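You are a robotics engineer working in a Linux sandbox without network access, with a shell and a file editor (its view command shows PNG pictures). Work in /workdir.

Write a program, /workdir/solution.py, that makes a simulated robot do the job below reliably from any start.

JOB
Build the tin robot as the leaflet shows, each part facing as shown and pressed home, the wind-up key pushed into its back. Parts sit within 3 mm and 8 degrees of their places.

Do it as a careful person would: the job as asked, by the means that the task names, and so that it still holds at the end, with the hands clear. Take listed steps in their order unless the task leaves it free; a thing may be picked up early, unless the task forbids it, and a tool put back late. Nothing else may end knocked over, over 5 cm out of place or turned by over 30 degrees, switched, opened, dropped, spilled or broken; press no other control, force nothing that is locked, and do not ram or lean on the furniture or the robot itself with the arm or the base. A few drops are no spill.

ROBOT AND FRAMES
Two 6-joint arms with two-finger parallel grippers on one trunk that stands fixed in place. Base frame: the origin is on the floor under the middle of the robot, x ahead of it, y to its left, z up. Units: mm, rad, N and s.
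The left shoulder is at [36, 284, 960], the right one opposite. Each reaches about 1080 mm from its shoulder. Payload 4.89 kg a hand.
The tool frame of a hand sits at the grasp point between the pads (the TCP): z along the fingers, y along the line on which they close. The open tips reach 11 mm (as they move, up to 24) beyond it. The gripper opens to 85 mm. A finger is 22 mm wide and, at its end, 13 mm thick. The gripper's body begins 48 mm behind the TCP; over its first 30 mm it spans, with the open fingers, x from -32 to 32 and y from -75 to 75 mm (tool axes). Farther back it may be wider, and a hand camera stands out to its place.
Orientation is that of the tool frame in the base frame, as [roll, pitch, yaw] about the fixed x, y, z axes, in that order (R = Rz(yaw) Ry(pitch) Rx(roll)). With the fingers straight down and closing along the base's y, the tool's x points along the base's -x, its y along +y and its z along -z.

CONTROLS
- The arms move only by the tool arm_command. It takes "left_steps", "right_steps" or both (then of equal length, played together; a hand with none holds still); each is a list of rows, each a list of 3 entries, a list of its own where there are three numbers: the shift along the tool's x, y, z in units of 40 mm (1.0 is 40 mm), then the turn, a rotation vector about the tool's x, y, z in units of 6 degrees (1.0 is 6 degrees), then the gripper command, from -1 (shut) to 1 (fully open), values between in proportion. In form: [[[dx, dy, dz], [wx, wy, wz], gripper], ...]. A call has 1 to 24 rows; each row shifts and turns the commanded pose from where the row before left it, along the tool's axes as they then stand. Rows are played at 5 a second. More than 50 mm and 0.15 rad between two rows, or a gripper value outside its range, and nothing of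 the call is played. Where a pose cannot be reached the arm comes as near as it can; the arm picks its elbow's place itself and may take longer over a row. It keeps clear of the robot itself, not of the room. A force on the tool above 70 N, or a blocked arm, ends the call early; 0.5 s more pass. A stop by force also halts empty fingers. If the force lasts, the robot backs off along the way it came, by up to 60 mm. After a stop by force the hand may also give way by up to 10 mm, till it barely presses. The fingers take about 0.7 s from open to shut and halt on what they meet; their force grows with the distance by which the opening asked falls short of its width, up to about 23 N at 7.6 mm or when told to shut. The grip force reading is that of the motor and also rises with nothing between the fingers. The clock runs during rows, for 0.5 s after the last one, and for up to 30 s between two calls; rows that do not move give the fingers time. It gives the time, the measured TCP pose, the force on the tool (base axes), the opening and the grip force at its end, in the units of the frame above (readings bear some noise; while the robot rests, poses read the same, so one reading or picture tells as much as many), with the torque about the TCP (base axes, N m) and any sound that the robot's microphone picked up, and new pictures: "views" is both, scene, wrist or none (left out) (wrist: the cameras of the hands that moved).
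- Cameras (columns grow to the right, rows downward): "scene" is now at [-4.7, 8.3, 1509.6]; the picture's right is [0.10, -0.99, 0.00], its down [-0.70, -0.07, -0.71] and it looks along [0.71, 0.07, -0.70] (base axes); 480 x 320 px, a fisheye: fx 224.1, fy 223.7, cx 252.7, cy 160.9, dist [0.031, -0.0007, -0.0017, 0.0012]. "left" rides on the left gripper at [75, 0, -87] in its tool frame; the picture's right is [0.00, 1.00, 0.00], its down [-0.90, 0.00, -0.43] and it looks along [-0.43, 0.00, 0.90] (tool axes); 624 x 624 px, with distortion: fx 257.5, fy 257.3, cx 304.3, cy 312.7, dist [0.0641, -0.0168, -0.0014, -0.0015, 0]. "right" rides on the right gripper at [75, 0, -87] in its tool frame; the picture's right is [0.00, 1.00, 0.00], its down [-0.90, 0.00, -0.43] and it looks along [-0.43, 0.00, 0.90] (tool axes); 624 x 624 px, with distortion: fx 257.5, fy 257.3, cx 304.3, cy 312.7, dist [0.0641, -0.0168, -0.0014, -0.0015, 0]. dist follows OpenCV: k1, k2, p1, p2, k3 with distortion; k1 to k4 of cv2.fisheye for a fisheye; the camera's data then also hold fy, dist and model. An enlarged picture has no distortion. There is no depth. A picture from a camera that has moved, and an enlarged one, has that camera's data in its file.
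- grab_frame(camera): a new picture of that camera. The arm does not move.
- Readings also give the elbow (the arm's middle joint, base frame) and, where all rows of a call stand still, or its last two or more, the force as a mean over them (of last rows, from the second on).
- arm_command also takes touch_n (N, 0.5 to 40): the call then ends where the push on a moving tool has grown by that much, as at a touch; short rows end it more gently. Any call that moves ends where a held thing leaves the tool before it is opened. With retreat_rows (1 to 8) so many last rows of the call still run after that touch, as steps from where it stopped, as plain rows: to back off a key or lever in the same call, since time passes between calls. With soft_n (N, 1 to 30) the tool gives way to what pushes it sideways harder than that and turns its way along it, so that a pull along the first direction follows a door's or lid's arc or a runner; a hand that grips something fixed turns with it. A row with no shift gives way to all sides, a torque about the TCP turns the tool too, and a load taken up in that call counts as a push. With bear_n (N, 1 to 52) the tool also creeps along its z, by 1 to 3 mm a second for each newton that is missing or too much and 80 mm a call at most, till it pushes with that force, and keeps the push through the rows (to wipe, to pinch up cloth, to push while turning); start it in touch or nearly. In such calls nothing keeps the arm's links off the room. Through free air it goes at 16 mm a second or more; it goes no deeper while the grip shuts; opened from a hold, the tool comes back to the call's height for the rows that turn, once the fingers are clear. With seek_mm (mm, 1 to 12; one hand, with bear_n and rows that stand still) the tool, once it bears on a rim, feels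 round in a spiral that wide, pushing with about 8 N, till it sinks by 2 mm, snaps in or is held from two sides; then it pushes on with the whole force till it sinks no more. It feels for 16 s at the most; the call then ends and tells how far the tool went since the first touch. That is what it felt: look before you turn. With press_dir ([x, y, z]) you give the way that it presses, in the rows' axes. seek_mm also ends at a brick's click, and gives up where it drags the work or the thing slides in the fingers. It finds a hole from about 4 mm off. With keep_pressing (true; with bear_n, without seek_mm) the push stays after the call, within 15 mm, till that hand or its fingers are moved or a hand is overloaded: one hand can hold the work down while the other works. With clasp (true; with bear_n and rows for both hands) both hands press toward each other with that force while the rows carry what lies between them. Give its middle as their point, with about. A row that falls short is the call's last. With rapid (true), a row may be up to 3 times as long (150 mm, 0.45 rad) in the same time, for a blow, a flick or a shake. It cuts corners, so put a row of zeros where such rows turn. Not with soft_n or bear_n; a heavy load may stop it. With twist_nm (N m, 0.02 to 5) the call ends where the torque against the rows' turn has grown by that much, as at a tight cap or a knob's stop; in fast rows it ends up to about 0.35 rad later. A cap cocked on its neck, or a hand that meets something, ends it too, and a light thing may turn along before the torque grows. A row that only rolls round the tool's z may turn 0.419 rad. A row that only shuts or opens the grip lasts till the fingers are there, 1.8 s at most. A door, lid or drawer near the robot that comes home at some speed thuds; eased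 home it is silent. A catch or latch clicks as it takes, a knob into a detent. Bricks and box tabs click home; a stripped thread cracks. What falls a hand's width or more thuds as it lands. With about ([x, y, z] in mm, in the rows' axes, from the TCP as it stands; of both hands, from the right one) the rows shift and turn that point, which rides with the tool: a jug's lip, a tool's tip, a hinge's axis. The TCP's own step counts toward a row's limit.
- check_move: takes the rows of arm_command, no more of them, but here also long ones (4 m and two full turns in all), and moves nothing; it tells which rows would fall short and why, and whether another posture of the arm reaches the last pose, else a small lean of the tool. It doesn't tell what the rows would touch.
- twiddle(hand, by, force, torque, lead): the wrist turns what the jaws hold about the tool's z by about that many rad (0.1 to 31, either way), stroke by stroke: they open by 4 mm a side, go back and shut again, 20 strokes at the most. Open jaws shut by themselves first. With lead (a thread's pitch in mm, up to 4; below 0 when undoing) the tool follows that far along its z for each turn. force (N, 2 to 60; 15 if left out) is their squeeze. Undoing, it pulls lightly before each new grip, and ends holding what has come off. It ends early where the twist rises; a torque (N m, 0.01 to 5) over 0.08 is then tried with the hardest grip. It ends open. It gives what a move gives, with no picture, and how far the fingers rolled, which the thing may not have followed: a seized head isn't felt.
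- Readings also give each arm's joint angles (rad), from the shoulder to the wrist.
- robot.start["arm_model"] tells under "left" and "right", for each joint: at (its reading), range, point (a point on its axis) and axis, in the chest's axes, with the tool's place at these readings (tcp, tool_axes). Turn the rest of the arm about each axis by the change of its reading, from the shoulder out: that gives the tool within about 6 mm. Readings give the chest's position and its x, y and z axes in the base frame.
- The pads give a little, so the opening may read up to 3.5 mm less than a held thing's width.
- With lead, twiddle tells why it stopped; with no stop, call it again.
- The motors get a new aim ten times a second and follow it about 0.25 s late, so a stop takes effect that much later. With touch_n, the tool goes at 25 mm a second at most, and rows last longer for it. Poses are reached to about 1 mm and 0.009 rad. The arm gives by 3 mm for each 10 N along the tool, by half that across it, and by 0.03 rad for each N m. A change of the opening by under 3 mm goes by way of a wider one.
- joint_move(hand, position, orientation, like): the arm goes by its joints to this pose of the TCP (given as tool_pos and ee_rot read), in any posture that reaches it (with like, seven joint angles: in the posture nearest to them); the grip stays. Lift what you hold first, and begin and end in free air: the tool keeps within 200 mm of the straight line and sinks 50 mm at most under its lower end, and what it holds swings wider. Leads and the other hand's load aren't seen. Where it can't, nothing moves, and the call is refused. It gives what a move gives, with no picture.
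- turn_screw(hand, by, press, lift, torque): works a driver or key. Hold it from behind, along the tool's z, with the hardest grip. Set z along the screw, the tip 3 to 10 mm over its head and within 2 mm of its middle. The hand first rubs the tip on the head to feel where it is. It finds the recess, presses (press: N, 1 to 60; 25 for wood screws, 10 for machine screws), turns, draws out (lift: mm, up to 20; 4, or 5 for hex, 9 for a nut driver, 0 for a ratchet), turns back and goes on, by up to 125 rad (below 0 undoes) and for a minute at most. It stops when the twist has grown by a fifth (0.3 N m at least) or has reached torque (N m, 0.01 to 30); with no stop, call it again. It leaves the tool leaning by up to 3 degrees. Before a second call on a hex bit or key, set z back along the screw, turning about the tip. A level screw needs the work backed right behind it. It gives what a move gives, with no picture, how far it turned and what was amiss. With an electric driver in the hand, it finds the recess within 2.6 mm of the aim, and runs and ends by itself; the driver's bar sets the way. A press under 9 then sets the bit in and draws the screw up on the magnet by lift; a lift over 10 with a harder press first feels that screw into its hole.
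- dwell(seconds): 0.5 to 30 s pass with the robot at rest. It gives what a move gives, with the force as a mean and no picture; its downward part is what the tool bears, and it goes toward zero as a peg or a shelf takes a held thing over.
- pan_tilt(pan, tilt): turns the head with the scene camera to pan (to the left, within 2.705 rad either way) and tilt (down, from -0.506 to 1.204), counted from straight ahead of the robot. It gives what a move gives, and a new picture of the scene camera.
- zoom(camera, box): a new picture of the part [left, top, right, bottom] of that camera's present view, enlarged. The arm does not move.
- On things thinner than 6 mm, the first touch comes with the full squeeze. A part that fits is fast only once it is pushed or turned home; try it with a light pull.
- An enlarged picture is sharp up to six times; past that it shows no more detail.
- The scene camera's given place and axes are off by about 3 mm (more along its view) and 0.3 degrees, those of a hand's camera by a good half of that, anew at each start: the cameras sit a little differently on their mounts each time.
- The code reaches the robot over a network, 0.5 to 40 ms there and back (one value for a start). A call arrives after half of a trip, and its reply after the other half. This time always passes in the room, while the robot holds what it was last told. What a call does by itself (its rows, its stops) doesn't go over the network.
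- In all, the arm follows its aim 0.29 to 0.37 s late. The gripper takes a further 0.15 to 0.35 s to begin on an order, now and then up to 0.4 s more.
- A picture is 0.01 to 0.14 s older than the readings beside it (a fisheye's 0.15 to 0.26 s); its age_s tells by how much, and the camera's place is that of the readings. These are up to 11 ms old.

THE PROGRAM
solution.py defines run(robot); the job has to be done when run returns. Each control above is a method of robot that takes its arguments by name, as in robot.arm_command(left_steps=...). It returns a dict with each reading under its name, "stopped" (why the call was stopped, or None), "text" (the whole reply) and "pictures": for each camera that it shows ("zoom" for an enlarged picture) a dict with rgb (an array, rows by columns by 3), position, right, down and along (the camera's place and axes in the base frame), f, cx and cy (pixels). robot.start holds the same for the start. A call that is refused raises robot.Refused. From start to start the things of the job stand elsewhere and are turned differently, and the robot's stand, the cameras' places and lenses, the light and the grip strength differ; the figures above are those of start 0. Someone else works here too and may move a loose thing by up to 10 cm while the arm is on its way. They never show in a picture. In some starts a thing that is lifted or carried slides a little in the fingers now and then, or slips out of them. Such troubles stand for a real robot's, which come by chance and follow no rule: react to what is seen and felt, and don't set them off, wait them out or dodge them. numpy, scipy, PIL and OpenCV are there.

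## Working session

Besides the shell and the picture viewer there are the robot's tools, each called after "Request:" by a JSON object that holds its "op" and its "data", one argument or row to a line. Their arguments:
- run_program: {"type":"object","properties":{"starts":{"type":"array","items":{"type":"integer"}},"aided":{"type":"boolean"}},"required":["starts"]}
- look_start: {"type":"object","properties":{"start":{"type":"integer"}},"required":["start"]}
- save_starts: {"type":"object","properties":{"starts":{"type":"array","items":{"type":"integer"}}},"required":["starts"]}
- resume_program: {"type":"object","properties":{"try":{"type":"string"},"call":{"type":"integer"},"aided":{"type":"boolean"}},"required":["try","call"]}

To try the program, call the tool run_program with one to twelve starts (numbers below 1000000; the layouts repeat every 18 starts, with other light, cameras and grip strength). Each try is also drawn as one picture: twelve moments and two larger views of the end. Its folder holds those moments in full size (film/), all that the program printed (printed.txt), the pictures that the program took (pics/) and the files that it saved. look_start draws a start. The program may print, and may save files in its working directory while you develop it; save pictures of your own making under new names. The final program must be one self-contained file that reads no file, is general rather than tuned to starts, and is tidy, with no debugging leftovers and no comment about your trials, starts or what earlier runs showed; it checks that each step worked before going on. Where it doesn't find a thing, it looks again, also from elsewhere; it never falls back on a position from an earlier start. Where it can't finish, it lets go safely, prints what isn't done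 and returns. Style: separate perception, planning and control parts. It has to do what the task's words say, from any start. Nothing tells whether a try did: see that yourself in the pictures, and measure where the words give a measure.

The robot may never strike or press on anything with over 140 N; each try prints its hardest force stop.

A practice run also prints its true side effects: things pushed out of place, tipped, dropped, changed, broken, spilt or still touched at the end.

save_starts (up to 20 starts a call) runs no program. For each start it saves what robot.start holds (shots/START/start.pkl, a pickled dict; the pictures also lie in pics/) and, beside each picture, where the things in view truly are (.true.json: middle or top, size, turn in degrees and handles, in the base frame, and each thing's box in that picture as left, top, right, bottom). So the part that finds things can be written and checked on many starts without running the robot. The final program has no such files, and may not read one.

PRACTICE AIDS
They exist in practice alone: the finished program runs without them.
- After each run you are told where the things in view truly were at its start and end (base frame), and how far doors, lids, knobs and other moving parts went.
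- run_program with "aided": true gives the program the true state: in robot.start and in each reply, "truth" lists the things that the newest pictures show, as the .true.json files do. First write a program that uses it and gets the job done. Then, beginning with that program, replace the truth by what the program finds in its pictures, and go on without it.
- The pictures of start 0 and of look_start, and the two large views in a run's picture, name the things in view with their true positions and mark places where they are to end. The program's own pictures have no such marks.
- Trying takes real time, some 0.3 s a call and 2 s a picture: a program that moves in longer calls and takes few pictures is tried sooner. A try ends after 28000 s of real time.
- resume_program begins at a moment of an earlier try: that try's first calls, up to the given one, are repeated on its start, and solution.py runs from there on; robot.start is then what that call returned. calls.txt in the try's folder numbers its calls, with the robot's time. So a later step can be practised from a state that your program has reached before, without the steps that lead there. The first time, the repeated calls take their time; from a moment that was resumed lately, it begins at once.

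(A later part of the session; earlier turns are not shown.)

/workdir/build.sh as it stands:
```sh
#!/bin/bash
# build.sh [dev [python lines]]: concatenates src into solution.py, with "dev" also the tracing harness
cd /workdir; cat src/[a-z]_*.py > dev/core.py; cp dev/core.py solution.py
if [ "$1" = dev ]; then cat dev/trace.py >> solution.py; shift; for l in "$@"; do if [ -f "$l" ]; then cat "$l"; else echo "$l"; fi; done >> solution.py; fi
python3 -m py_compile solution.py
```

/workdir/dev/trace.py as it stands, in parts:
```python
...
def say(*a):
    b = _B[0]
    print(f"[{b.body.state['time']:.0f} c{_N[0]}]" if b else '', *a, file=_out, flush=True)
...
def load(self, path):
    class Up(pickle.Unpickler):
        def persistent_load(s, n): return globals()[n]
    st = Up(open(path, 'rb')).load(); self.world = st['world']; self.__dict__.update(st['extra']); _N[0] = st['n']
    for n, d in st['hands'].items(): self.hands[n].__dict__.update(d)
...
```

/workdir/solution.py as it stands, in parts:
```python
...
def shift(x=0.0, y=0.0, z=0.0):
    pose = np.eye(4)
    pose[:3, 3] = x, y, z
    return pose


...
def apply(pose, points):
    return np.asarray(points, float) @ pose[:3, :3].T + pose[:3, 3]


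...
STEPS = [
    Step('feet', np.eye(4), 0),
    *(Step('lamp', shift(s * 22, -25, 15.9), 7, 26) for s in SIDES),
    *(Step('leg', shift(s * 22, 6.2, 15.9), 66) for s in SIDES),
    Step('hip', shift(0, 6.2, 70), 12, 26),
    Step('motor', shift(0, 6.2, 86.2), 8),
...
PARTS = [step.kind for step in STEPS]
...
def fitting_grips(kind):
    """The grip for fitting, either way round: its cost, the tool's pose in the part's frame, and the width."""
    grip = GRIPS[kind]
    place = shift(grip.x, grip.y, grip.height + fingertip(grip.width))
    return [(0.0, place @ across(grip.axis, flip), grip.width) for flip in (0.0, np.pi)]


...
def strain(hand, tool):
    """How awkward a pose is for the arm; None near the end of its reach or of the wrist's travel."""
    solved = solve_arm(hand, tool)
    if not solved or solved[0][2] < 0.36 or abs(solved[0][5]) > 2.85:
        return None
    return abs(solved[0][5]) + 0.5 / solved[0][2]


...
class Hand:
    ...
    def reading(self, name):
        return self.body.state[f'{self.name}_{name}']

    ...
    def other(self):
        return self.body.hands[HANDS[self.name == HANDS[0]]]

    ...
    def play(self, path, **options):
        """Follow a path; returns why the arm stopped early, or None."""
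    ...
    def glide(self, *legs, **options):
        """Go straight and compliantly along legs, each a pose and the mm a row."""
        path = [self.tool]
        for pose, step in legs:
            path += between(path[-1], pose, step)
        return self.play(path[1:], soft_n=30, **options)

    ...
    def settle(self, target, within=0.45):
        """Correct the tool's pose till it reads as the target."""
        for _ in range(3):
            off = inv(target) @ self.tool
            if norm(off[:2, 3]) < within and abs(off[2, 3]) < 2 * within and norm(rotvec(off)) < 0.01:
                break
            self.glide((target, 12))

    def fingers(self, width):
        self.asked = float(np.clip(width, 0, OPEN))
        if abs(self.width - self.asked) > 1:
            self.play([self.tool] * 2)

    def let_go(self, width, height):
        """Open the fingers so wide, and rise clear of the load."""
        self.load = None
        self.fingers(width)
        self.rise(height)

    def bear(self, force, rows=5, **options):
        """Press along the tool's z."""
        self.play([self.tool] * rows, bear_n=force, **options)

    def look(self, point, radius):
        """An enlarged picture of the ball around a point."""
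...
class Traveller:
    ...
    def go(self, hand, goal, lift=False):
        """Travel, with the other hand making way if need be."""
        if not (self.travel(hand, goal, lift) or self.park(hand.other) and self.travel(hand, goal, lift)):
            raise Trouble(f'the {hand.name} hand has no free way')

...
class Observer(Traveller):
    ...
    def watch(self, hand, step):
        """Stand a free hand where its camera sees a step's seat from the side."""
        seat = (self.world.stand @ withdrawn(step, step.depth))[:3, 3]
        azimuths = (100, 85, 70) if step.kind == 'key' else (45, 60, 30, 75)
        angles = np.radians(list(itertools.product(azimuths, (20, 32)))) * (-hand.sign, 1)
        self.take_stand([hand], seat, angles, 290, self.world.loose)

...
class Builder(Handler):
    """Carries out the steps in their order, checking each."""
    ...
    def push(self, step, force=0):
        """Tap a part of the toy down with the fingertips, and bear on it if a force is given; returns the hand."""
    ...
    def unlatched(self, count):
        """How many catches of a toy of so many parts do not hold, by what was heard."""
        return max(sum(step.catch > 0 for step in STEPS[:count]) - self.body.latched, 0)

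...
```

```bash
cd /workdir && cat > dev/x_latch.py <<'EOF'

_sec = Builder.secure
def still(hand, tag):
    hand.play([hand.tool] * 3); say('   STILL', tag, np.array(hand.reading('ft_force')), 'tq', np.array(hand.reading('torque')) * 100, 'z', round(hand.tool[2, 3], 1), 'w', hand.width)
def lift_test(self):
    step = STEPS[10]
    options = [(hand, self.world.stand @ step.seat @ g) for hand in self.hands.values() for _, g, _ in fitting_grips('yoke')]
    hand, tool = min(options, key=lambda o: strain(o[0].name, o[1]) or np.inf)
    self.watch(hand.other, STEPS[7])
    hand.asked = 24
    self.go(hand, shift(z=50) @ tool)
    hand.glide((shift(z=4) @ tool, 5), touch_n=4); hand.settle(shift(z=2) @ tool, 0.6)
    hand.fingers(0); base = hand.tool; still(hand, 'gripped')
    for h in (1, 2, 3, 5, 8):
        hand.glide((shift(z=h) @ base, 0.7)); still(hand, f'lift {h}')
        v = hand.other.look(apply(self.world.stand, (0, 6, 70)), 85); say('   pic', v.n)
        hand.glide((shift(z=-2) @ base, 0.7), touch_n=3); say('   down', self.unlatched(self.built))
        if self.unlatched(self.built): hand.bear(8); say('   bear8', self.unlatched(self.built))
        if not self.unlatched(self.built): break
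    hand.let_go(24, 50)
def cure(self):
    for f in (0, 8, 11, 13):
        if self.unlatched(self.built): self.push(STEPS[10], f)
    say('AFTER TAPS', self.unlatched(self.built))
    if self.unlatched(self.built): lift_test(self)
    say('AFTER LIFTS', self.unlatched(self.built))
def provoke(self, k, forces):
    before = self.unlatched(self.built)
    for f in forces:
        self.push(STEPS[k], f)
        if self.unlatched(self.built) > before: say('POPPED by', PARTS[k], f); break
def secure(self, hand, step):
    r = _sec(self, hand, step); k = len(self.world.toy) - 1
    if k == 10:
        provoke(self, 10, (14, 16, 18, 20, 24)); cure(self)
    if k == 11:
        for _ in range(2):
            provoke(self, 11, (7, 8, 9, 10, 11, 13)); cure(self)
        raise Stop
    return r
Builder.secure = secure
EOF
./build.sh dev dev/x_latch.py
```

```text
(no output)
```

Request:
{"op": "run_program", "data": {
  "starts": [25,26]
}}

```text
start 25: the program ran to its end; ended at 989 s after 504 calls; force stops 0; side effects: none; picture: runs/039_start25/film.png
truly, at the start (base frame, mm): robot foot unit middle [669.0, -95.0, 781.0], turned 67.0 degrees; ribbed leg middle [798.0, 33.0, 767.0], turned 43.0 degrees; ribbed leg middle [590.0, 16.0, 767.0], turned 135.0 degrees; clockwork motor middle [815.0, -52.0, 762.0], turned -39.0 degrees; dial panel middle [598.0, -308.0, 761.0], turned 17.0 degrees; wind-up key middle [723.0, -383.0, 747.0], turned 38.0 degrees; neck collar middle [561.0, -208.0, 744.0], turned -150.0 degrees; toe lamp middle [721.0, -275.0, 747.0], turned 75.0 degrees; toe lamp middle [937.0, -137.0, 747.0], turned 2.0 degrees; hip block middle [732.0, 183.0, 752.0], turned 53.0 degrees; chest shell middle [576.0, 190.0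, 771.0], turned -104.0 degrees; shoulder yoke middle [895.0, 66.0, 765.0], turned 92.0 degrees; claw arm middle [654.0, 322.0, 752.0], turned 71.0 degrees; claw arm middle [864.0, -305.0, 752.0], turned -96.0 degrees; robot head middle [788.0, -128.0, 761.0], turned 116.0 degrees; head beacon middle [661.0, -215.0, 749.0], turned 178.0 degrees
truly, at the end (base frame, mm): robot foot unit middle [668.0, -1.0, 781.0], turned -91.0 degrees; ribbed leg middle [674.0, -24.0, 783.0], turned -23.0 degrees; ribbed leg middle [674.0, 21.0, 783.0], turned 76.0 degrees; dial panel middle [641.0, 0.0, 859.0], turned -90.0 degrees; neck collar middle [561.0, -208.0, 744.0], turned -150.0 degrees; toe lamp middle [643.0, 21.0, 763.0], turned 83.0 degrees; toe lamp middle [643.0, -23.0, 763.0], turned 23.0 degrees; hip block middle [672.0, -1.0, 822.0], turned -90.0 degrees; chest shell middle [671.0, -1.0, 857.0], turned -90.0 degrees; shoulder yoke middle [674.0, -1.0, 892.0], turned -90.0 degrees; claw arm middle [648.0, 52.0, 884.0], turned -91.0 degrees; claw arm middle [864.0, -305.0, 752.0], turned -96.0 degrees; robot head middle [788.0, -128.0, 761.0], turned 116.0 degrees; head beacon middle [661.0, -215.0, 749.0], turned 178.0 degrees; aerial middle [738.0, -179.0, 758.0], turned -53.0 degrees; aerial middle [789.0, -218.0, 758.0], turned 66.0 degrees
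Trouble: the fingers did not find the panel.
Not fitted: arm, collar, head, beacon, aerial, aerial.
Fitted, but in doubt: nothing.
Catches not heard to hold: 1.
parts 12 time 989.1 calls 504 cpu 128

start 26: the program ran to its end; ended at 858 s after 432 calls; force stops 0; side effects: none; picture: runs/039_start26/film.png
truly, at the start (base frame, mm): robot foot unit middle [929.0, 41.0, 781.0], turned -88.0 degrees; ribbed leg middle [711.0, 199.0, 767.0], turned 32.0 degrees; ribbed leg middle [755.0, 23.0, 767.0], turned -31.0 degrees; clockwork motor middle [671.0, -347.0, 762.0], turned 36.0 degrees; dial panel middle [886.0, -356.0, 761.0], turned 106.0 degrees; wind-up key middle [709.0, -92.0, 747.0], turned 179.0 degrees; neck collar middle [629.0, -58.0, 744.0], turned 79.0 degrees; toe lamp middle [732.0, -217.0, 747.0], turned 65.0 degrees; toe lamp middle [727.0, -160.0, 747.0], turned 176.0 degrees; hip block middle [633.0, 222.0, 752.0], turned 84.0 degrees; chest shell middle [782.0, 285.0, 771.0], turned 8.0 degrees; shoulder yoke middle [878.0, 255.0, 765.0], turned 100.0 degrees; claw arm middle [922.0, 402.0, 752.0], turned -84.0 degrees; claw arm middle [785.0, -173.0, 752.0], turned 175.0 degrees; robot head middle [837.0, -51.0, 761.0], turned 34.0 degrees; head beacon middle [855.0, -268.0, 749.0], turned 63.0 degrees
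truly, at the end (base frame, mm): robot foot unit middle [732.0, 45.0, 781.0], turned -89.0 degrees; ribbed leg middle [739.0, 23.0, 783.0], turned -53.0 degrees; ribbed leg middle [738.0, 67.0, 783.0], turned 54.0 degrees; clockwork motor middle [738.0, 45.0, 848.0], turned 91.0 degrees; dial panel middle [705.0, 44.0, 859.0], turned -89.0 degrees; wind-up key middle [764.0, 45.0, 855.0], turned -91.0 degrees; neck collar middle [629.0, -58.0, 744.0], turned 79.0 degrees; toe lamp middle [706.0, 67.0, 763.0], turned 83.0 degrees; toe lamp middle [707.0, 23.0, 763.0], turned -145.0 degrees; hip block middle [736.0, 45.0, 822.0], turned -89.0 degrees; chest shell middle [735.0, 45.0, 857.0], turned -89.0 degrees; shoulder yoke middle [738.0, 45.0, 892.0], turned -88.0 degrees; claw arm middle [922.0, 402.0, 752.0], turned -84.0 degrees; claw arm middle [710.0, 97.0, 884.0], turned -89.0 degrees; robot head middle [837.0, -51.0, 761.0], turned 34.0 degrees; head beacon middle [855.0, -268.0, 749.0], turned 63.0 degrees
Not fitted: arm, collar, head, beacon, aerial, aerial.
Fitted, but in doubt: nothing.
Catches not heard to hold: 1.
parts 12 time 858.3 calls 432 cpu 93
```

```bash
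cd /workdir && for r in 039_start25 039_start26; do echo "=== $r"; awk '/== state 10 yoke/{f=1} f' runs/$r/trace.txt | grep -v "  fit \|offs \[\|took\|shut" | sed 's/{.soft_n.: 30, .touch_n.: 3}/T3/; s/| stopped in row/row/; s/(.* hand): the force.*//' | cut -c1-130; done
```

```text
=== 039_start25
[586 c266] == state 10 yoke call 266 cpu 118
[602 c271]   put yoke 710.0,180.0,90 tilt 15
[606 c273]    > l T3 [-0.7 -0.3  1.4] w 10.1 z 803.4 stopped in row 21 
[638 c286]   badge yoke 674.9,-2.5,-90 85 1.68
[642 c290]    > l T3 [0.5 0.  0.1] w 10.1 z 924.2 stopped in row 13 
[645 c290]   insert True [0.6 0.1 1.9] r[-0.3 -0.1 -0.2]
[645 c291]    > l {'bear_n': 7} [-2.1  0.4  6.2] w 10.1 z 923.0 heard: snap 
[650 c294]   PUSH yoke 0.0 14 unlatched 0
[652 c296]    > l T3 [0.4 0.3 0.4] w 0.0 z 941.5 stopped in row 13 
[655 c297]    > l {'bear_n': 14} [-2.7  1.6 13.8] w 0.0 z 941.1  
[658 c298]   PUSH yoke 0.0 16 unlatched 0
[659 c300]    > l T3 [-0.6 -0.9  0. ] w 0.0 z 941.8 stopped in row 14 
[662 c301]    > l {'bear_n': 16} [-2.8  2.  15.7] w 0.0 z 941.4  
[665 c302]   PUSH yoke 0.0 18 unlatched 0
[666 c304]    > l T3 [-0.2 -0.2  0.2] w 0.0 z 941.5 stopped in row 13 
[669 c305]    > l {'bear_n': 18} [-2.5  1.3 16.9] w 0.0 z 941.1  
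[672 c306]   PUSH yoke 0.0 20 unlatched 0
[673 c308]    > l T3 [0.3 0.2 0.3] w 0.0 z 941.6 stopped in row 12 
[676 c309]    > l {'bear_n': 20} [-0.6  2.5 19.5] w 0.0 z 940.6 heard: pop 
[679 c310] POPPED by yoke 20
[679 c310]   PUSH yoke 0.0 0 unlatched 1
[680 c312]    > l T3 [-0.1  0.1  0.7] w 0.0 z 941.2 stopped in row 13 
[684 c313]   PUSH yoke 0.0 8 unlatched 1
[686 c315]    > l T3 [-0.3  0.3 -0.4] w 0.0 z 941.5 stopped in row 13 
[689 c316]    > l {'bear_n': 8} [-0.4  0.7  8. ] w 0.0 z 940.9  
[691 c317]   PUSH yoke 0.0 11 unlatched 1
[693 c319]    > l T3 [0.2 0.4 0.6] w 0.0 z 941.1 stopped in row 13 
[696 c320]    > l {'bear_n': 11} [-1.1  0.8 10.7] w 0.0 z 940.8  
[698 c321]   PUSH yoke 0.0 13 unlatched 1
[700 c323]    > l T3 [-0.2  0.4 -0.1] w 0.0 z 941.4 stopped in row 13 
[703 c324]    > l {'bear_n': 13} [-2.2  1.6 13.1] w 0.0 z 940.7  
[705 c325] AFTER TAPS 1
[714 c331]    STILL gripped [-1.5  0.2  0.8] tq [ 1. -1.  0.] z 924.4 w 9.7
[717 c333]    STILL lift 1 [ 0.4 -0.7  0.8] tq [ 1.  0. -3.] z 924.6 w 9.7
[717 c334]    pic 87
[719 c335]    down 1
[719 c336]    > l {'bear_n': 8} [-1.3  1.5  6.5] w 9.7 z 925.0  
[720 c336]    bear8 1
[723 c338]    STILL lift 2 [0.2 0.7 5.4] tq [ 4. -5.  0.] z 924.6 w 9.7
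[723 c339]    pic 88
[724 c340]    down 1
[724 c341]    > l {'bear_n': 8} [ 1.9 -1.   7.8] w 9.7 z 925.0  
[726 c341]    bear8 1
[728 c343]    STILL lift 3 [2.2 0.4 4.2] tq [  5. -12.  -2.] z 924.6 w 9.7
[728 c344]    pic 89
[728 c345]    > l T3 [-0.3 -0.2 -0.7] w 9.7 z 925.0 stopped in row 4 
[730 c345]    down 1
[730 c346]    > l {'bear_n': 8} [-0.5  1.2  7.5] w 9.7 z 925.0  
[732 c346]    bear8 1
[735 c348]    STILL lift 5 [-0.4 -0.5  0.6] tq [-1. -7. -3.] z 924.6 w 9.7
[735 c349]    pic 90
[735 c350]    > l T3 [-0.2  0.7  0.7] w 9.7 z 925.0 stopped in row 4 
[736 c350]    down 1
[736 c351]    > l {'bear_n': 8} [-0.5  0.4  8.1] w 9.7 z 924.9  
[738 c351]    bear8 1
[742 c353]    STILL lift 8 [ 0.1 -0.3 -2.2] tq [ 0. -1. -2.] z 927.6 w 9.7
[742 c354]    pic 91
[742 c355]    > l T3 [-0.6  0.5 -0.3] w 9.7 z 924.8 stopped in row 8 
[744 c355]    down 1
[744 c356]    > l {'bear_n': 8} [-1.6  1.2  7.4] w 9.7 z 924.8  
[746 c356]    bear8 1
[750 c358] AFTER LIFTS 1
[750 c358]   PUSH yoke 0.0 0 unlatched 1
[751 c360]    > l T3 [0.4 0.3 1.3] w 0.0 z 941.3 stopped in row 13 
[755 c361]   PUSH yoke 0.0 5 unlatched 1
[756 c363]    > l T3 [ 0.3 -0.4  0.3] w 0.0 z 941.1 stopped in row 13 
[759 c364]    > l {'bear_n': 5} [-0.4  1.2  4.3] w 0.0 z 941.0  
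[762 c365]   PUSH yoke 0.0 0 unlatched 1
[763 c367]    > l T3 [ 0.  -0.4  0.6] w 0.0 z 941.4 stopped in row 13 
[768 c368] == state 11 arm call 368 cpu 124
[796 c382]    > l T3 [ 0.5  0.1 -1.5] w 28.1 z 912.7 heard: snap row 9 
[798 c382]   insert True [-0.2 -0.   0.7] r[ 0.1  0.3 -0.5]
[801 c385]   PUSH arm -52.4 7 unlatched 1
[808 c388]    > r T3 [-0.8  0.5  0.6] w 14.0 z 919.7 stopped in row 13 
[811 c389]    > r {'bear_n': 7} [0.3 0.2 7.3] w 14.4 z 919.5  
[814 c390]   PUSH arm -52.4 8 unlatched 1
[815 c392]    > r T3 [0.1 0.6 1.9] w 13.7 z 919.9 stopped in row 13 
[818 c393]    > r {'bear_n': 8} [-1.3  1.3  7.8] w 13.7 z 919.8 heard: pop, snap 
[821 c394]   PUSH arm -52.4 9 unlatched 1
[822 c396]    > r T3 [ 0.8 -0.6  1.4] w 13.7 z 920.1 stopped in row 13 
[825 c397]    > r {'bear_n': 9} [-0.1  0.5  9.3] w 13.7 z 919.4 heard: pop 
[828 c398] POPPED by arm 9
[828 c398]   PUSH yoke 0.0 0 unlatched 2
[830 c400]    > r T3 [ 0.4  0.1 -0.5] w 0.0 z 941.3 heard: snap row 13 
[834 c401]   PUSH yoke 0.0 8 unlatched 1
[835 c403]    > r T3 [ 0.3 -0.7  0.6] w 0.0 z 941.3 stopped in row 12 
[838 c404]    > r {'bear_n': 8} [-0.6  0.1  7.2] w 0.0 z 941.1  
[841 c405]   PUSH yoke 0.0 11 unlatched 1
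[842 c407]    > r T3 [0.5 0.7 0.9] w 0.0 z 941.1 stopped in row 13 
[845 c408]    > r {'bear_n': 11} [-2.3 -1.  10.8] w 0.0 z 940.8  
[848 c409]   PUSH yoke 0.0 13 unlatched 1
[849 c411]    > r T3 [0.6 0.  1.2] w 0.0 z 941.2 stopped in row 13 
[852 c412]    > r {'bear_n': 13} [-1.4 -1.3 13.9] w 0.0 z 940.8  
[855 c413] AFTER TAPS 1
[867 c420]    STILL gripped [1.1 0.4 0.7] tq [-1. -2.  3.] z 924.9 w 10.3
[869 c422]    STILL lift 1 [ 0.6 -0.1  0.5] tq [-4. -3.  5.] z 925.2 w 10.3
[869 c423]    pic 96
[870 c424]    down 1
[870 c425]    > r {'bear_n': 8} [-1.8 -1.7  7.6] w 10.3 z 924.6  
[872 c425]    bear8 1
[875 c427]    STILL lift 2 [1.4 0.2 3. ] tq [-1. -6.  5.] z 924.7 w 10.3
[875 c428]    pic 97
[875 c429]    > r T3 [ 0.3 -0.7  1. ] w 10.3 z 924.6 stopped in row 3 
[876 c429]    down 1
[876 c430]    > r {'bear_n': 8} [-0.7 -1.1  8.8] w 10.3 z 924.6  
[878 c430]    bear8 1
[880 c432]    STILL lift 3 [ 0.3 -1.2  1.9] tq [ 0. -4.  4.] z 924.7 w 10.3
[880 c433]    pic 98
[882 c434]    down 1
[882 c435]    > r {'bear_n': 8} [-1.7 -0.5  8.6] w 10.3 z 924.6  
[883 c435]    bear8 1
[887 c437]    STILL lift 5 [ 0.4  0.7 -0.4] tq [-3.  1.  1.] z 925.1 w 10.3
[887 c438]    pic 99
[888 c439]    down 1
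[888 c440]    > r {'bear_n': 8} [-0.2 -0.8  7.7] w 10.3 z 924.6  
[890 c440]    bear8 1
[894 c442]    STILL lift 8 [-0.4 -0.5 -2.4] tq [ 0. -2.  0.] z 928.8 w 10.3
[894 c443]    pic 100
[894 c444]    > r T3 [-0.4 -0.1 -1.2] w 10.3 z 924.6 stopped in row 9 
[896 c444]    down 1
[896 c445]    > r {'bear_n': 8} [-0.7 -1.2  7.2] w 10.3 z 924.5  
[898 c445]    bear8 1
[901 c447] AFTER LIFTS 1
[901 c447]   PUSH arm -52.4 7 unlatched 1
[902 c449]    > r T3 [-0.8  0.3  0.6] w 14.2 z 920.0 stopped in row 13 
[905 c450]    > r {'bear_n': 7} [-0.4  0.2  7.5] w 14.2 z 919.7  
[908 c451]   PUSH arm -52.4 8 unlatched 1
[909 c453]    > r T3 [ 0.7 -0.7  1.4] w 14.2 z 919.8 stopped in row 13 
[912 c454]    > r {'bear_n': 8} [-1.2  1.6  8.3] w 14.2 z 919.3 heard: pop 
[915 c455] POPPED by arm 8
[915 c455]   PUSH yoke 0.0 0 unlatched 2
[916 c457]    > r T3 [ 0.  -0.7  0.1] w 0.0 z 941.4 heard: snap row 13 
[920 c458]   PUSH yoke 0.0 8 unlatched 1
[922 c460]    > r T3 [-0.6  0.5  1.4] w 0.0 z 941.3 stopped in row 13 
[925 c461]    > r {'bear_n': 8} [-1.4 -0.5  8.4] w 0.0 z 941.1  
[927 c462]   PUSH yoke 0.0 11 unlatched 1
[929 c464]    > r T3 [-1.  -0.3  0.1] w 0.0 z 941.3 stopped in row 13 
[932 c465]    > r {'bear_n': 11} [-0.2 -0.6 10.1] w 0.0 z 941.0  
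[934 c466]   PUSH yoke 0.0 13 unlatched 1
[936 c468]    > r T3 [ 0.2 -0.6  0.7] w 0.0 z 941.3 stopped in row 13 
[939 c469]    > r {'bear_n': 13} [-1.3 -1.4 11. ] w 0.0 z 941.0  
[941 c470] AFTER TAPS 1
[949 c475]    STILL gripped [-0.3 -0.1  0.8] tq [ 3. -2.  1.] z 924.5 w 10.1
[951 c477]    STILL lift 1 [-0.1 -0.5  0.7] tq [-4.  1.  1.] z 924.9 w 10.1
[951 c478]    pic 101
[952 c479]    down 1
[952 c480]    > r {'bear_n': 8} [-1.3 -1.   8.4] w 10.1 z 924.3  
[954 c480]    bear8 1
[956 c482]    STILL lift 2 [-1.4 -0.6  4.3] tq [0. 0. 3.] z 924.4 w 10.1
[956 c483]    pic 102
[958 c484]    down 1
[958 c485]    > r {'bear_n': 8} [-1.2 -0.8  5.4] w 10.1 z 924.3  
[959 c485]    bear8 1
[962 c487]    STILL lift 3 [-0.3 -0.7  3. ] tq [ 1. -2. -2.] z 924.4 w 10.1
[962 c488]    pic 103
[963 c489]    down 1
[963 c490]    > r {'bear_n': 8} [-0.9  0.   8.8] w 10.1 z 924.3  
[965 c490]    bear8 1
[968 c492]    STILL lift 5 [-0.3 -0.2  0. ] tq [-2.  4.  0.] z 924.9 w 10.1
[968 c493]    pic 104
[970 c494]    down 1
[970 c495]    > r {'bear_n': 8} [-0.5 -1.3  8. ] w 10.1 z 924.3  
[971 c495]    bear8 1
[976 c497]    STILL lift 8 [ 0.6 -0.3 -1.3] tq [-1.  2.  0.] z 927.9 w 10.1
[976 c498]    pic 105
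[976 c499]    > r T3 [-0.1 -1.   0.1] w 10.1 z 924.4 stopped in row 8 
[978 c499]    down 1
[978 c500]    > r {'bear_n': 8} [-0.5 -0.7  7.9] w 10.1 z 924.4  
[980 c500]    bear8 1
[983 c502] AFTER LIFTS 1
[989 c504] == state end call 504 cpu 128
[989 c504] toy [668.4  -0.4 740.7] r[  0.1   0.2 -90.4]
=== 039_start26
[504 c234] == state 10 yoke call 234 cpu 82
[530 c243]   badge yoke 739.5,49.0,-88 67 1.48
[534 c246]    > l T3 [ 1.2 -0.7 -1.8] w 10.1 z 922.9 heard: snap row 12 
[537 c246]   insert True [ 0.4 -0.3  1. ] r[ 0.1 -0.1 -0.1]
[540 c249]   PUSH yoke 0.0 14 unlatched 0
[542 c251]    > l T3 [0.1 0.  1.3] w 0.0 z 941.4 stopped in row 13 
[545 c252]    > l {'bear_n': 14} [-1.5  0.7 13.1] w 0.0 z 941.0  
[548 c253]   PUSH yoke 0.0 16 unlatched 0
[550 c255]    > l T3 [ 0.4 -0.4  1.2] w 0.0 z 941.6 stopped in row 13 
[553 c256]    > l {'bear_n': 16} [-2.1  0.4 15.6] w 0.0 z 941.2  
[556 c257]   PUSH yoke 0.0 18 unlatched 0
[557 c259]    > l T3 [0.3 0.3 1.2] w 0.0 z 941.4 stopped in row 13 
[560 c260]    > l {'bear_n': 18} [-3.3  2.4 17.8] w 0.0 z 941.0  
[563 c261]   PUSH yoke 0.0 20 unlatched 0
[564 c263]    > l T3 [0.  1.1 0.4] w 0.0 z 941.3 stopped in row 13 
[567 c264]    > l {'bear_n': 20} [-3.4  1.8 18.6] w 0.0 z 940.9  
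[570 c265]   PUSH yoke 0.0 24 unlatched 0
[572 c267]    > l T3 [0.  0.7 0.4] w 0.0 z 941.4 stopped in row 13 
[575 c268]    > l {'bear_n': 24} [-2.   0.9 21.9] w 0.0 z 941.0 heard: pop 
[578 c269] POPPED by yoke 24
[578 c269]   PUSH yoke 0.0 0 unlatched 1
[579 c271]    > l T3 [ 0.1 -0.1  1. ] w 0.0 z 941.2 stopped in row 13 
[583 c272]   PUSH yoke 0.0 8 unlatched 1
[585 c274]    > l T3 [0.  0.8 0.9] w 0.0 z 941.4 stopped in row 14 
[588 c275]    > l {'bear_n': 8} [-0.8 -0.1  8.1] w 0.0 z 941.2  
[591 c276]   PUSH yoke 0.0 11 unlatched 1
[592 c278]    > l T3 [-1.  -0.1  1.4] w 0.0 z 941.1 stopped in row 13 
[595 c279]    > l {'bear_n': 11} [-1.7 -0.3 11.3] w 0.0 z 940.9  
[598 c280]   PUSH yoke 0.0 13 unlatched 1
[600 c282]    > l T3 [-1.  -0.3  1.1] w 0.0 z 941.3 stopped in row 13 
[602 c283]    > l {'bear_n': 13} [-1.9  1.9 13.2] w 0.0 z 940.8  
[606 c284] AFTER TAPS 1
[615 c290]    STILL gripped [-0.2  0.5 -0.4] tq [3. 2. 4.] z 924.7 w 9.7
[617 c292]    STILL lift 1 [ 0.4 -0.8 -1. ] tq [ 1.  0. -2.] z 924.7 w 9.7
[617 c293]    pic 69
[619 c294]    down 1
[619 c295]    > l {'bear_n': 8} [-0.8  0.6  8.2] w 9.7 z 925.1  
[620 c295]    bear8 1
[623 c297]    STILL lift 2 [ 0.2 -0.3  5. ] tq [ 1.  4. -3.] z 924.7 w 9.7
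[623 c298]    pic 70
[623 c299]    > l T3 [ 0.8 -0.4  0.8] w 9.7 z 925.1 stopped in row 3 
[624 c299]    down 1
[624 c300]    > l {'bear_n': 8} [-0.8 -0.4  7.6] w 9.7 z 925.1  
[626 c300]    bear8 1
[629 c302]    STILL lift 3 [-0.1  0.3  4.2] tq [0. 3. 0.] z 924.7 w 9.7
[629 c303]    pic 71
[630 c304]    down 1
[630 c305]    > l {'bear_n': 8} [0.6 0.7 8. ] w 9.7 z 925.1  
[632 c305]    bear8 1
[635 c307]    STILL lift 5 [ 0.1 -0.9 -3.6] tq [ 1. -2.  1.] z 924.8 w 9.7
[635 c308]    pic 72
[635 c309]    > l T3 [ 0.9 -0.4  0.9] w 9.7 z 925.1 stopped in row 4 
[637 c309]    down 1
[637 c310]    > l {'bear_n': 8} [-1.4  1.   8.1] w 9.7 z 925.0  
[639 c310]    bear8 1
[643 c312]    STILL lift 8 [ 0.2 -0.1 -2.4] tq [-2. -2.  2.] z 927.7 w 9.7
[643 c313]    pic 73
[643 c314]    > l T3 [-0.9  0.5  0.8] w 9.7 z 925.1 stopped in row 8 
[646 c314]    down 1
[646 c315]    > l {'bear_n': 8} [-1.6  0.1  7. ] w 9.7 z 925.0  
[647 c315]    bear8 1
[651 c317] AFTER LIFTS 1
[651 c317]   PUSH yoke 0.0 0 unlatched 1
[652 c319]    > l T3 [-0.2  0.8  0.3] w 0.0 z 941.3 stopped in row 14 
[656 c320]   PUSH yoke 0.0 5 unlatched 1
[658 c322]    > l T3 [-0.1  0.4  0.1] w 0.0 z 941.1 stopped in row 13 
[661 c323]    > l {'bear_n': 5} [-0.1  0.3  5. ] w 0.0 z 941.0  
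[664 c324]   PUSH yoke 0.0 0 unlatched 1
[665 c326]    > l T3 [-0.2 -0.3  0.9] w 0.0 z 941.0 stopped in row 14 
[670 c327] == state 11 arm call 327 cpu 87
[698 c341]    > r T3 [0.5 1.1 1.3] w 27.7 z 912.4 heard: snap row 10 
[700 c341]   insert True [ 0.6 -0.1  0.4] r[-0.  -0.4  0.1]
[703 c344]   PUSH arm -52.4 7 unlatched 1
[711 c347]    > l T3 [-1.   0.   0.9] w 14.3 z 920.0 stopped in row 13 
[714 c348]    > l {'bear_n': 7} [0.2 0.6 5.5] w 14.3 z 919.8  
[717 c349]   PUSH arm -52.4 8 unlatched 1
[718 c351]    > l T3 [-0.3 -0.3  0.6] w 14.3 z 920.0 stopped in row 13 
[721 c352]    > l {'bear_n': 8} [-0.2  0.8  7.3] w 14.3 z 919.8  
[724 c353]   PUSH arm -52.4 9 unlatched 1
[726 c355]    > l T3 [0.2 0.9 0.1] w 14.3 z 919.8 stopped in row 13 
[729 c356]    > l {'bear_n': 9} [-1.2  1.6 10.1] w 14.3 z 919.6 heard: pop, snap 
[732 c357]   PUSH arm -52.4 10 unlatched 1
[733 c359]    > l T3 [-1.3 -0.4  0. ] w 14.3 z 920.0 stopped in row 13 
[736 c360]    > l {'bear_n': 10} [-1.4  1.1 10.1] w 14.3 z 919.8  
[739 c361]   PUSH arm -52.4 11 unlatched 1
[740 c363]    > l T3 [-0.5  0.5  0.3] w 14.3 z 920.0 stopped in row 13 
[743 c364]    > l {'bear_n': 11} [-1.4  1.9 11.7] w 14.3 z 919.7  
[746 c365]   PUSH arm -52.4 13 unlatched 1
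[748 c367]    > l T3 [ 0.1  0.1 -0.4] w 14.3 z 919.8 stopped in row 14 
[751 c368]    > l {'bear_n': 13} [-1.1  2.4 12.1] w 14.3 z 918.9 heard: pop, pop 
[754 c369] POPPED by arm 13
[754 c369]   PUSH yoke 0.0 0 unlatched 3
[755 c371]    > l T3 [-0.6 -0.2  0.3] w 0.1 z 941.8 heard: snap, snap, snap row 12 
[760 c372] AFTER TAPS 0
[760 c372] AFTER LIFTS 0
[760 c372]   PUSH arm -52.4 7 unlatched 0
[761 c374]    > l T3 [1.  0.1 0.6] w 13.8 z 920.1 stopped in row 13 
[764 c375]    > l {'bear_n': 7} [0.  0.8 6.3] w 13.8 z 919.9  
[767 c376]   PUSH arm -52.4 8 unlatched 0
[768 c378]    > l T3 [-0.7 -0.3  0.9] w 13.8 z 920.1 stopped in row 13 
[771 c379]    > l {'bear_n': 8} [-0.6 -0.1  8.2] w 13.8 z 919.7 heard: pop 
[774 c380] POPPED by arm 8
[774 c380]   PUSH yoke 0.0 0 unlatched 1
[776 c382]    > l T3 [-0.1  0.1  0.9] w 0.2 z 941.3 stopped in row 13 
[780 c383]   PUSH yoke 0.0 8 unlatched 1
[782 c385]    > l T3 [-0.5  0.4  0.7] w 0.2 z 941.4 stopped in row 14 
[785 c386]    > l {'bear_n': 8} [-2.2  1.   8.4] w 0.2 z 941.2  
[788 c387]   PUSH yoke 0.0 11 unlatched 1
[789 c389]    > l T3 [-1.2  0.5  0. ] w 0.2 z 941.3 stopped in row 13 
[792 c390]    > l {'bear_n': 11} [-0.9  0.4  9. ] w 0.2 z 941.0  
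[795 c391]   PUSH yoke 0.0 13 unlatched 1
[796 c393]    > l T3 [-0.1  0.3  1.2] w 0.2 z 941.3 stopped in row 13 
[800 c394]    > l {'bear_n': 13} [-1.7  0.9 13. ] w 0.2 z 940.9  
[802 c395] AFTER TAPS 1
[816 c403]    STILL gripped [-0.8 -0.9 -0.7] tq [-1.  1. -1.] z 925.0 w 10.1
[819 c405]    STILL lift 1 [-0.8  0.8  0.1] tq [-4. -1.  4.] z 925.0 w 10.1
[819 c406]    pic 78
[820 c407]    down 1
[820 c408]    > l {'bear_n': 8} [-1.7  0.   8.2] w 10.1 z 925.2  
[822 c408]    bear8 1
[824 c410]    STILL lift 2 [-0.9  0.5  5.2] tq [0. 3. 4.] z 924.9 w 10.1
[824 c411]    pic 79
[826 c412]    down 1
[826 c413]    > l {'bear_n': 8} [-0.6  0.4  8.4] w 10.1 z 925.2  
[827 c413]    bear8 1
[830 c415]    STILL lift 3 [-0.5 -0.1  1.3] tq [ 1. -1. -1.] z 924.9 w 10.1
[830 c416]    pic 80
[830 c417]    > l T3 [-0.3 -0.2  0.9] w 10.1 z 925.2 stopped in row 3 
[832 c417]    down 1
[832 c418]    > l {'bear_n': 8} [-0.6 -1.   7.6] w 10.1 z 925.1  
[833 c418]    bear8 1
[837 c420]    STILL lift 5 [0.  0.5 0.1] tq [ 1. -3.  3.] z 924.9 w 10.1
[837 c421]    pic 81
[838 c422]    down 1
[838 c423]    > l {'bear_n': 8} [-1.4 -0.2  8.3] w 10.1 z 925.1  
[840 c423]    bear8 1
[844 c425]    STILL lift 8 [-0.7 -0.5 -3.5] tq [-3.  6.  0.] z 928.5 w 10.1
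[844 c426]    pic 82
[844 c427]    > l T3 [-0.2 -0.7  1.2] w 10.1 z 925.0 stopped in row 8 
[847 c427]    down 1
[847 c428]    > l {'bear_n': 8} [-2.7  1.4  7.7] w 10.1 z 924.9  
[848 c428]    bear8 1
[852 c430] AFTER LIFTS 1
[858 c432] == state end call 432 cpu 93
[858 c432] toy [732.8  44.3 740.6] r[  0.3   0.2 -88.5]
```

```bash
cd /workdir && python3 - <<'EOF'
import pickle, cv2, numpy as np
ims=[]
for r,ns in (('039_start25',(87,91,100,105)),('039_start26',(69,73,78,82))):
    row=[]
    for n in ns:
        d=pickle.load(open(f'runs/{r}/v/{n}.pkl','rb'))
        im=cv2.imdecode(d[1]['rgb'],1)[::-1,::-1,::-1].copy()
        im=cv2.resize(im,(480,480),interpolation=cv2.INTER_AREA)
        cv2.putText(im,f'{r} {n}',(4,16),0,0.5,(0,255,255),1)
        row.append(im)
    ims.append(np.hstack(row))
cv2.imwrite('/tmp/lift.png',np.vstack(ims))
EOF
```

```text
(no output)
```

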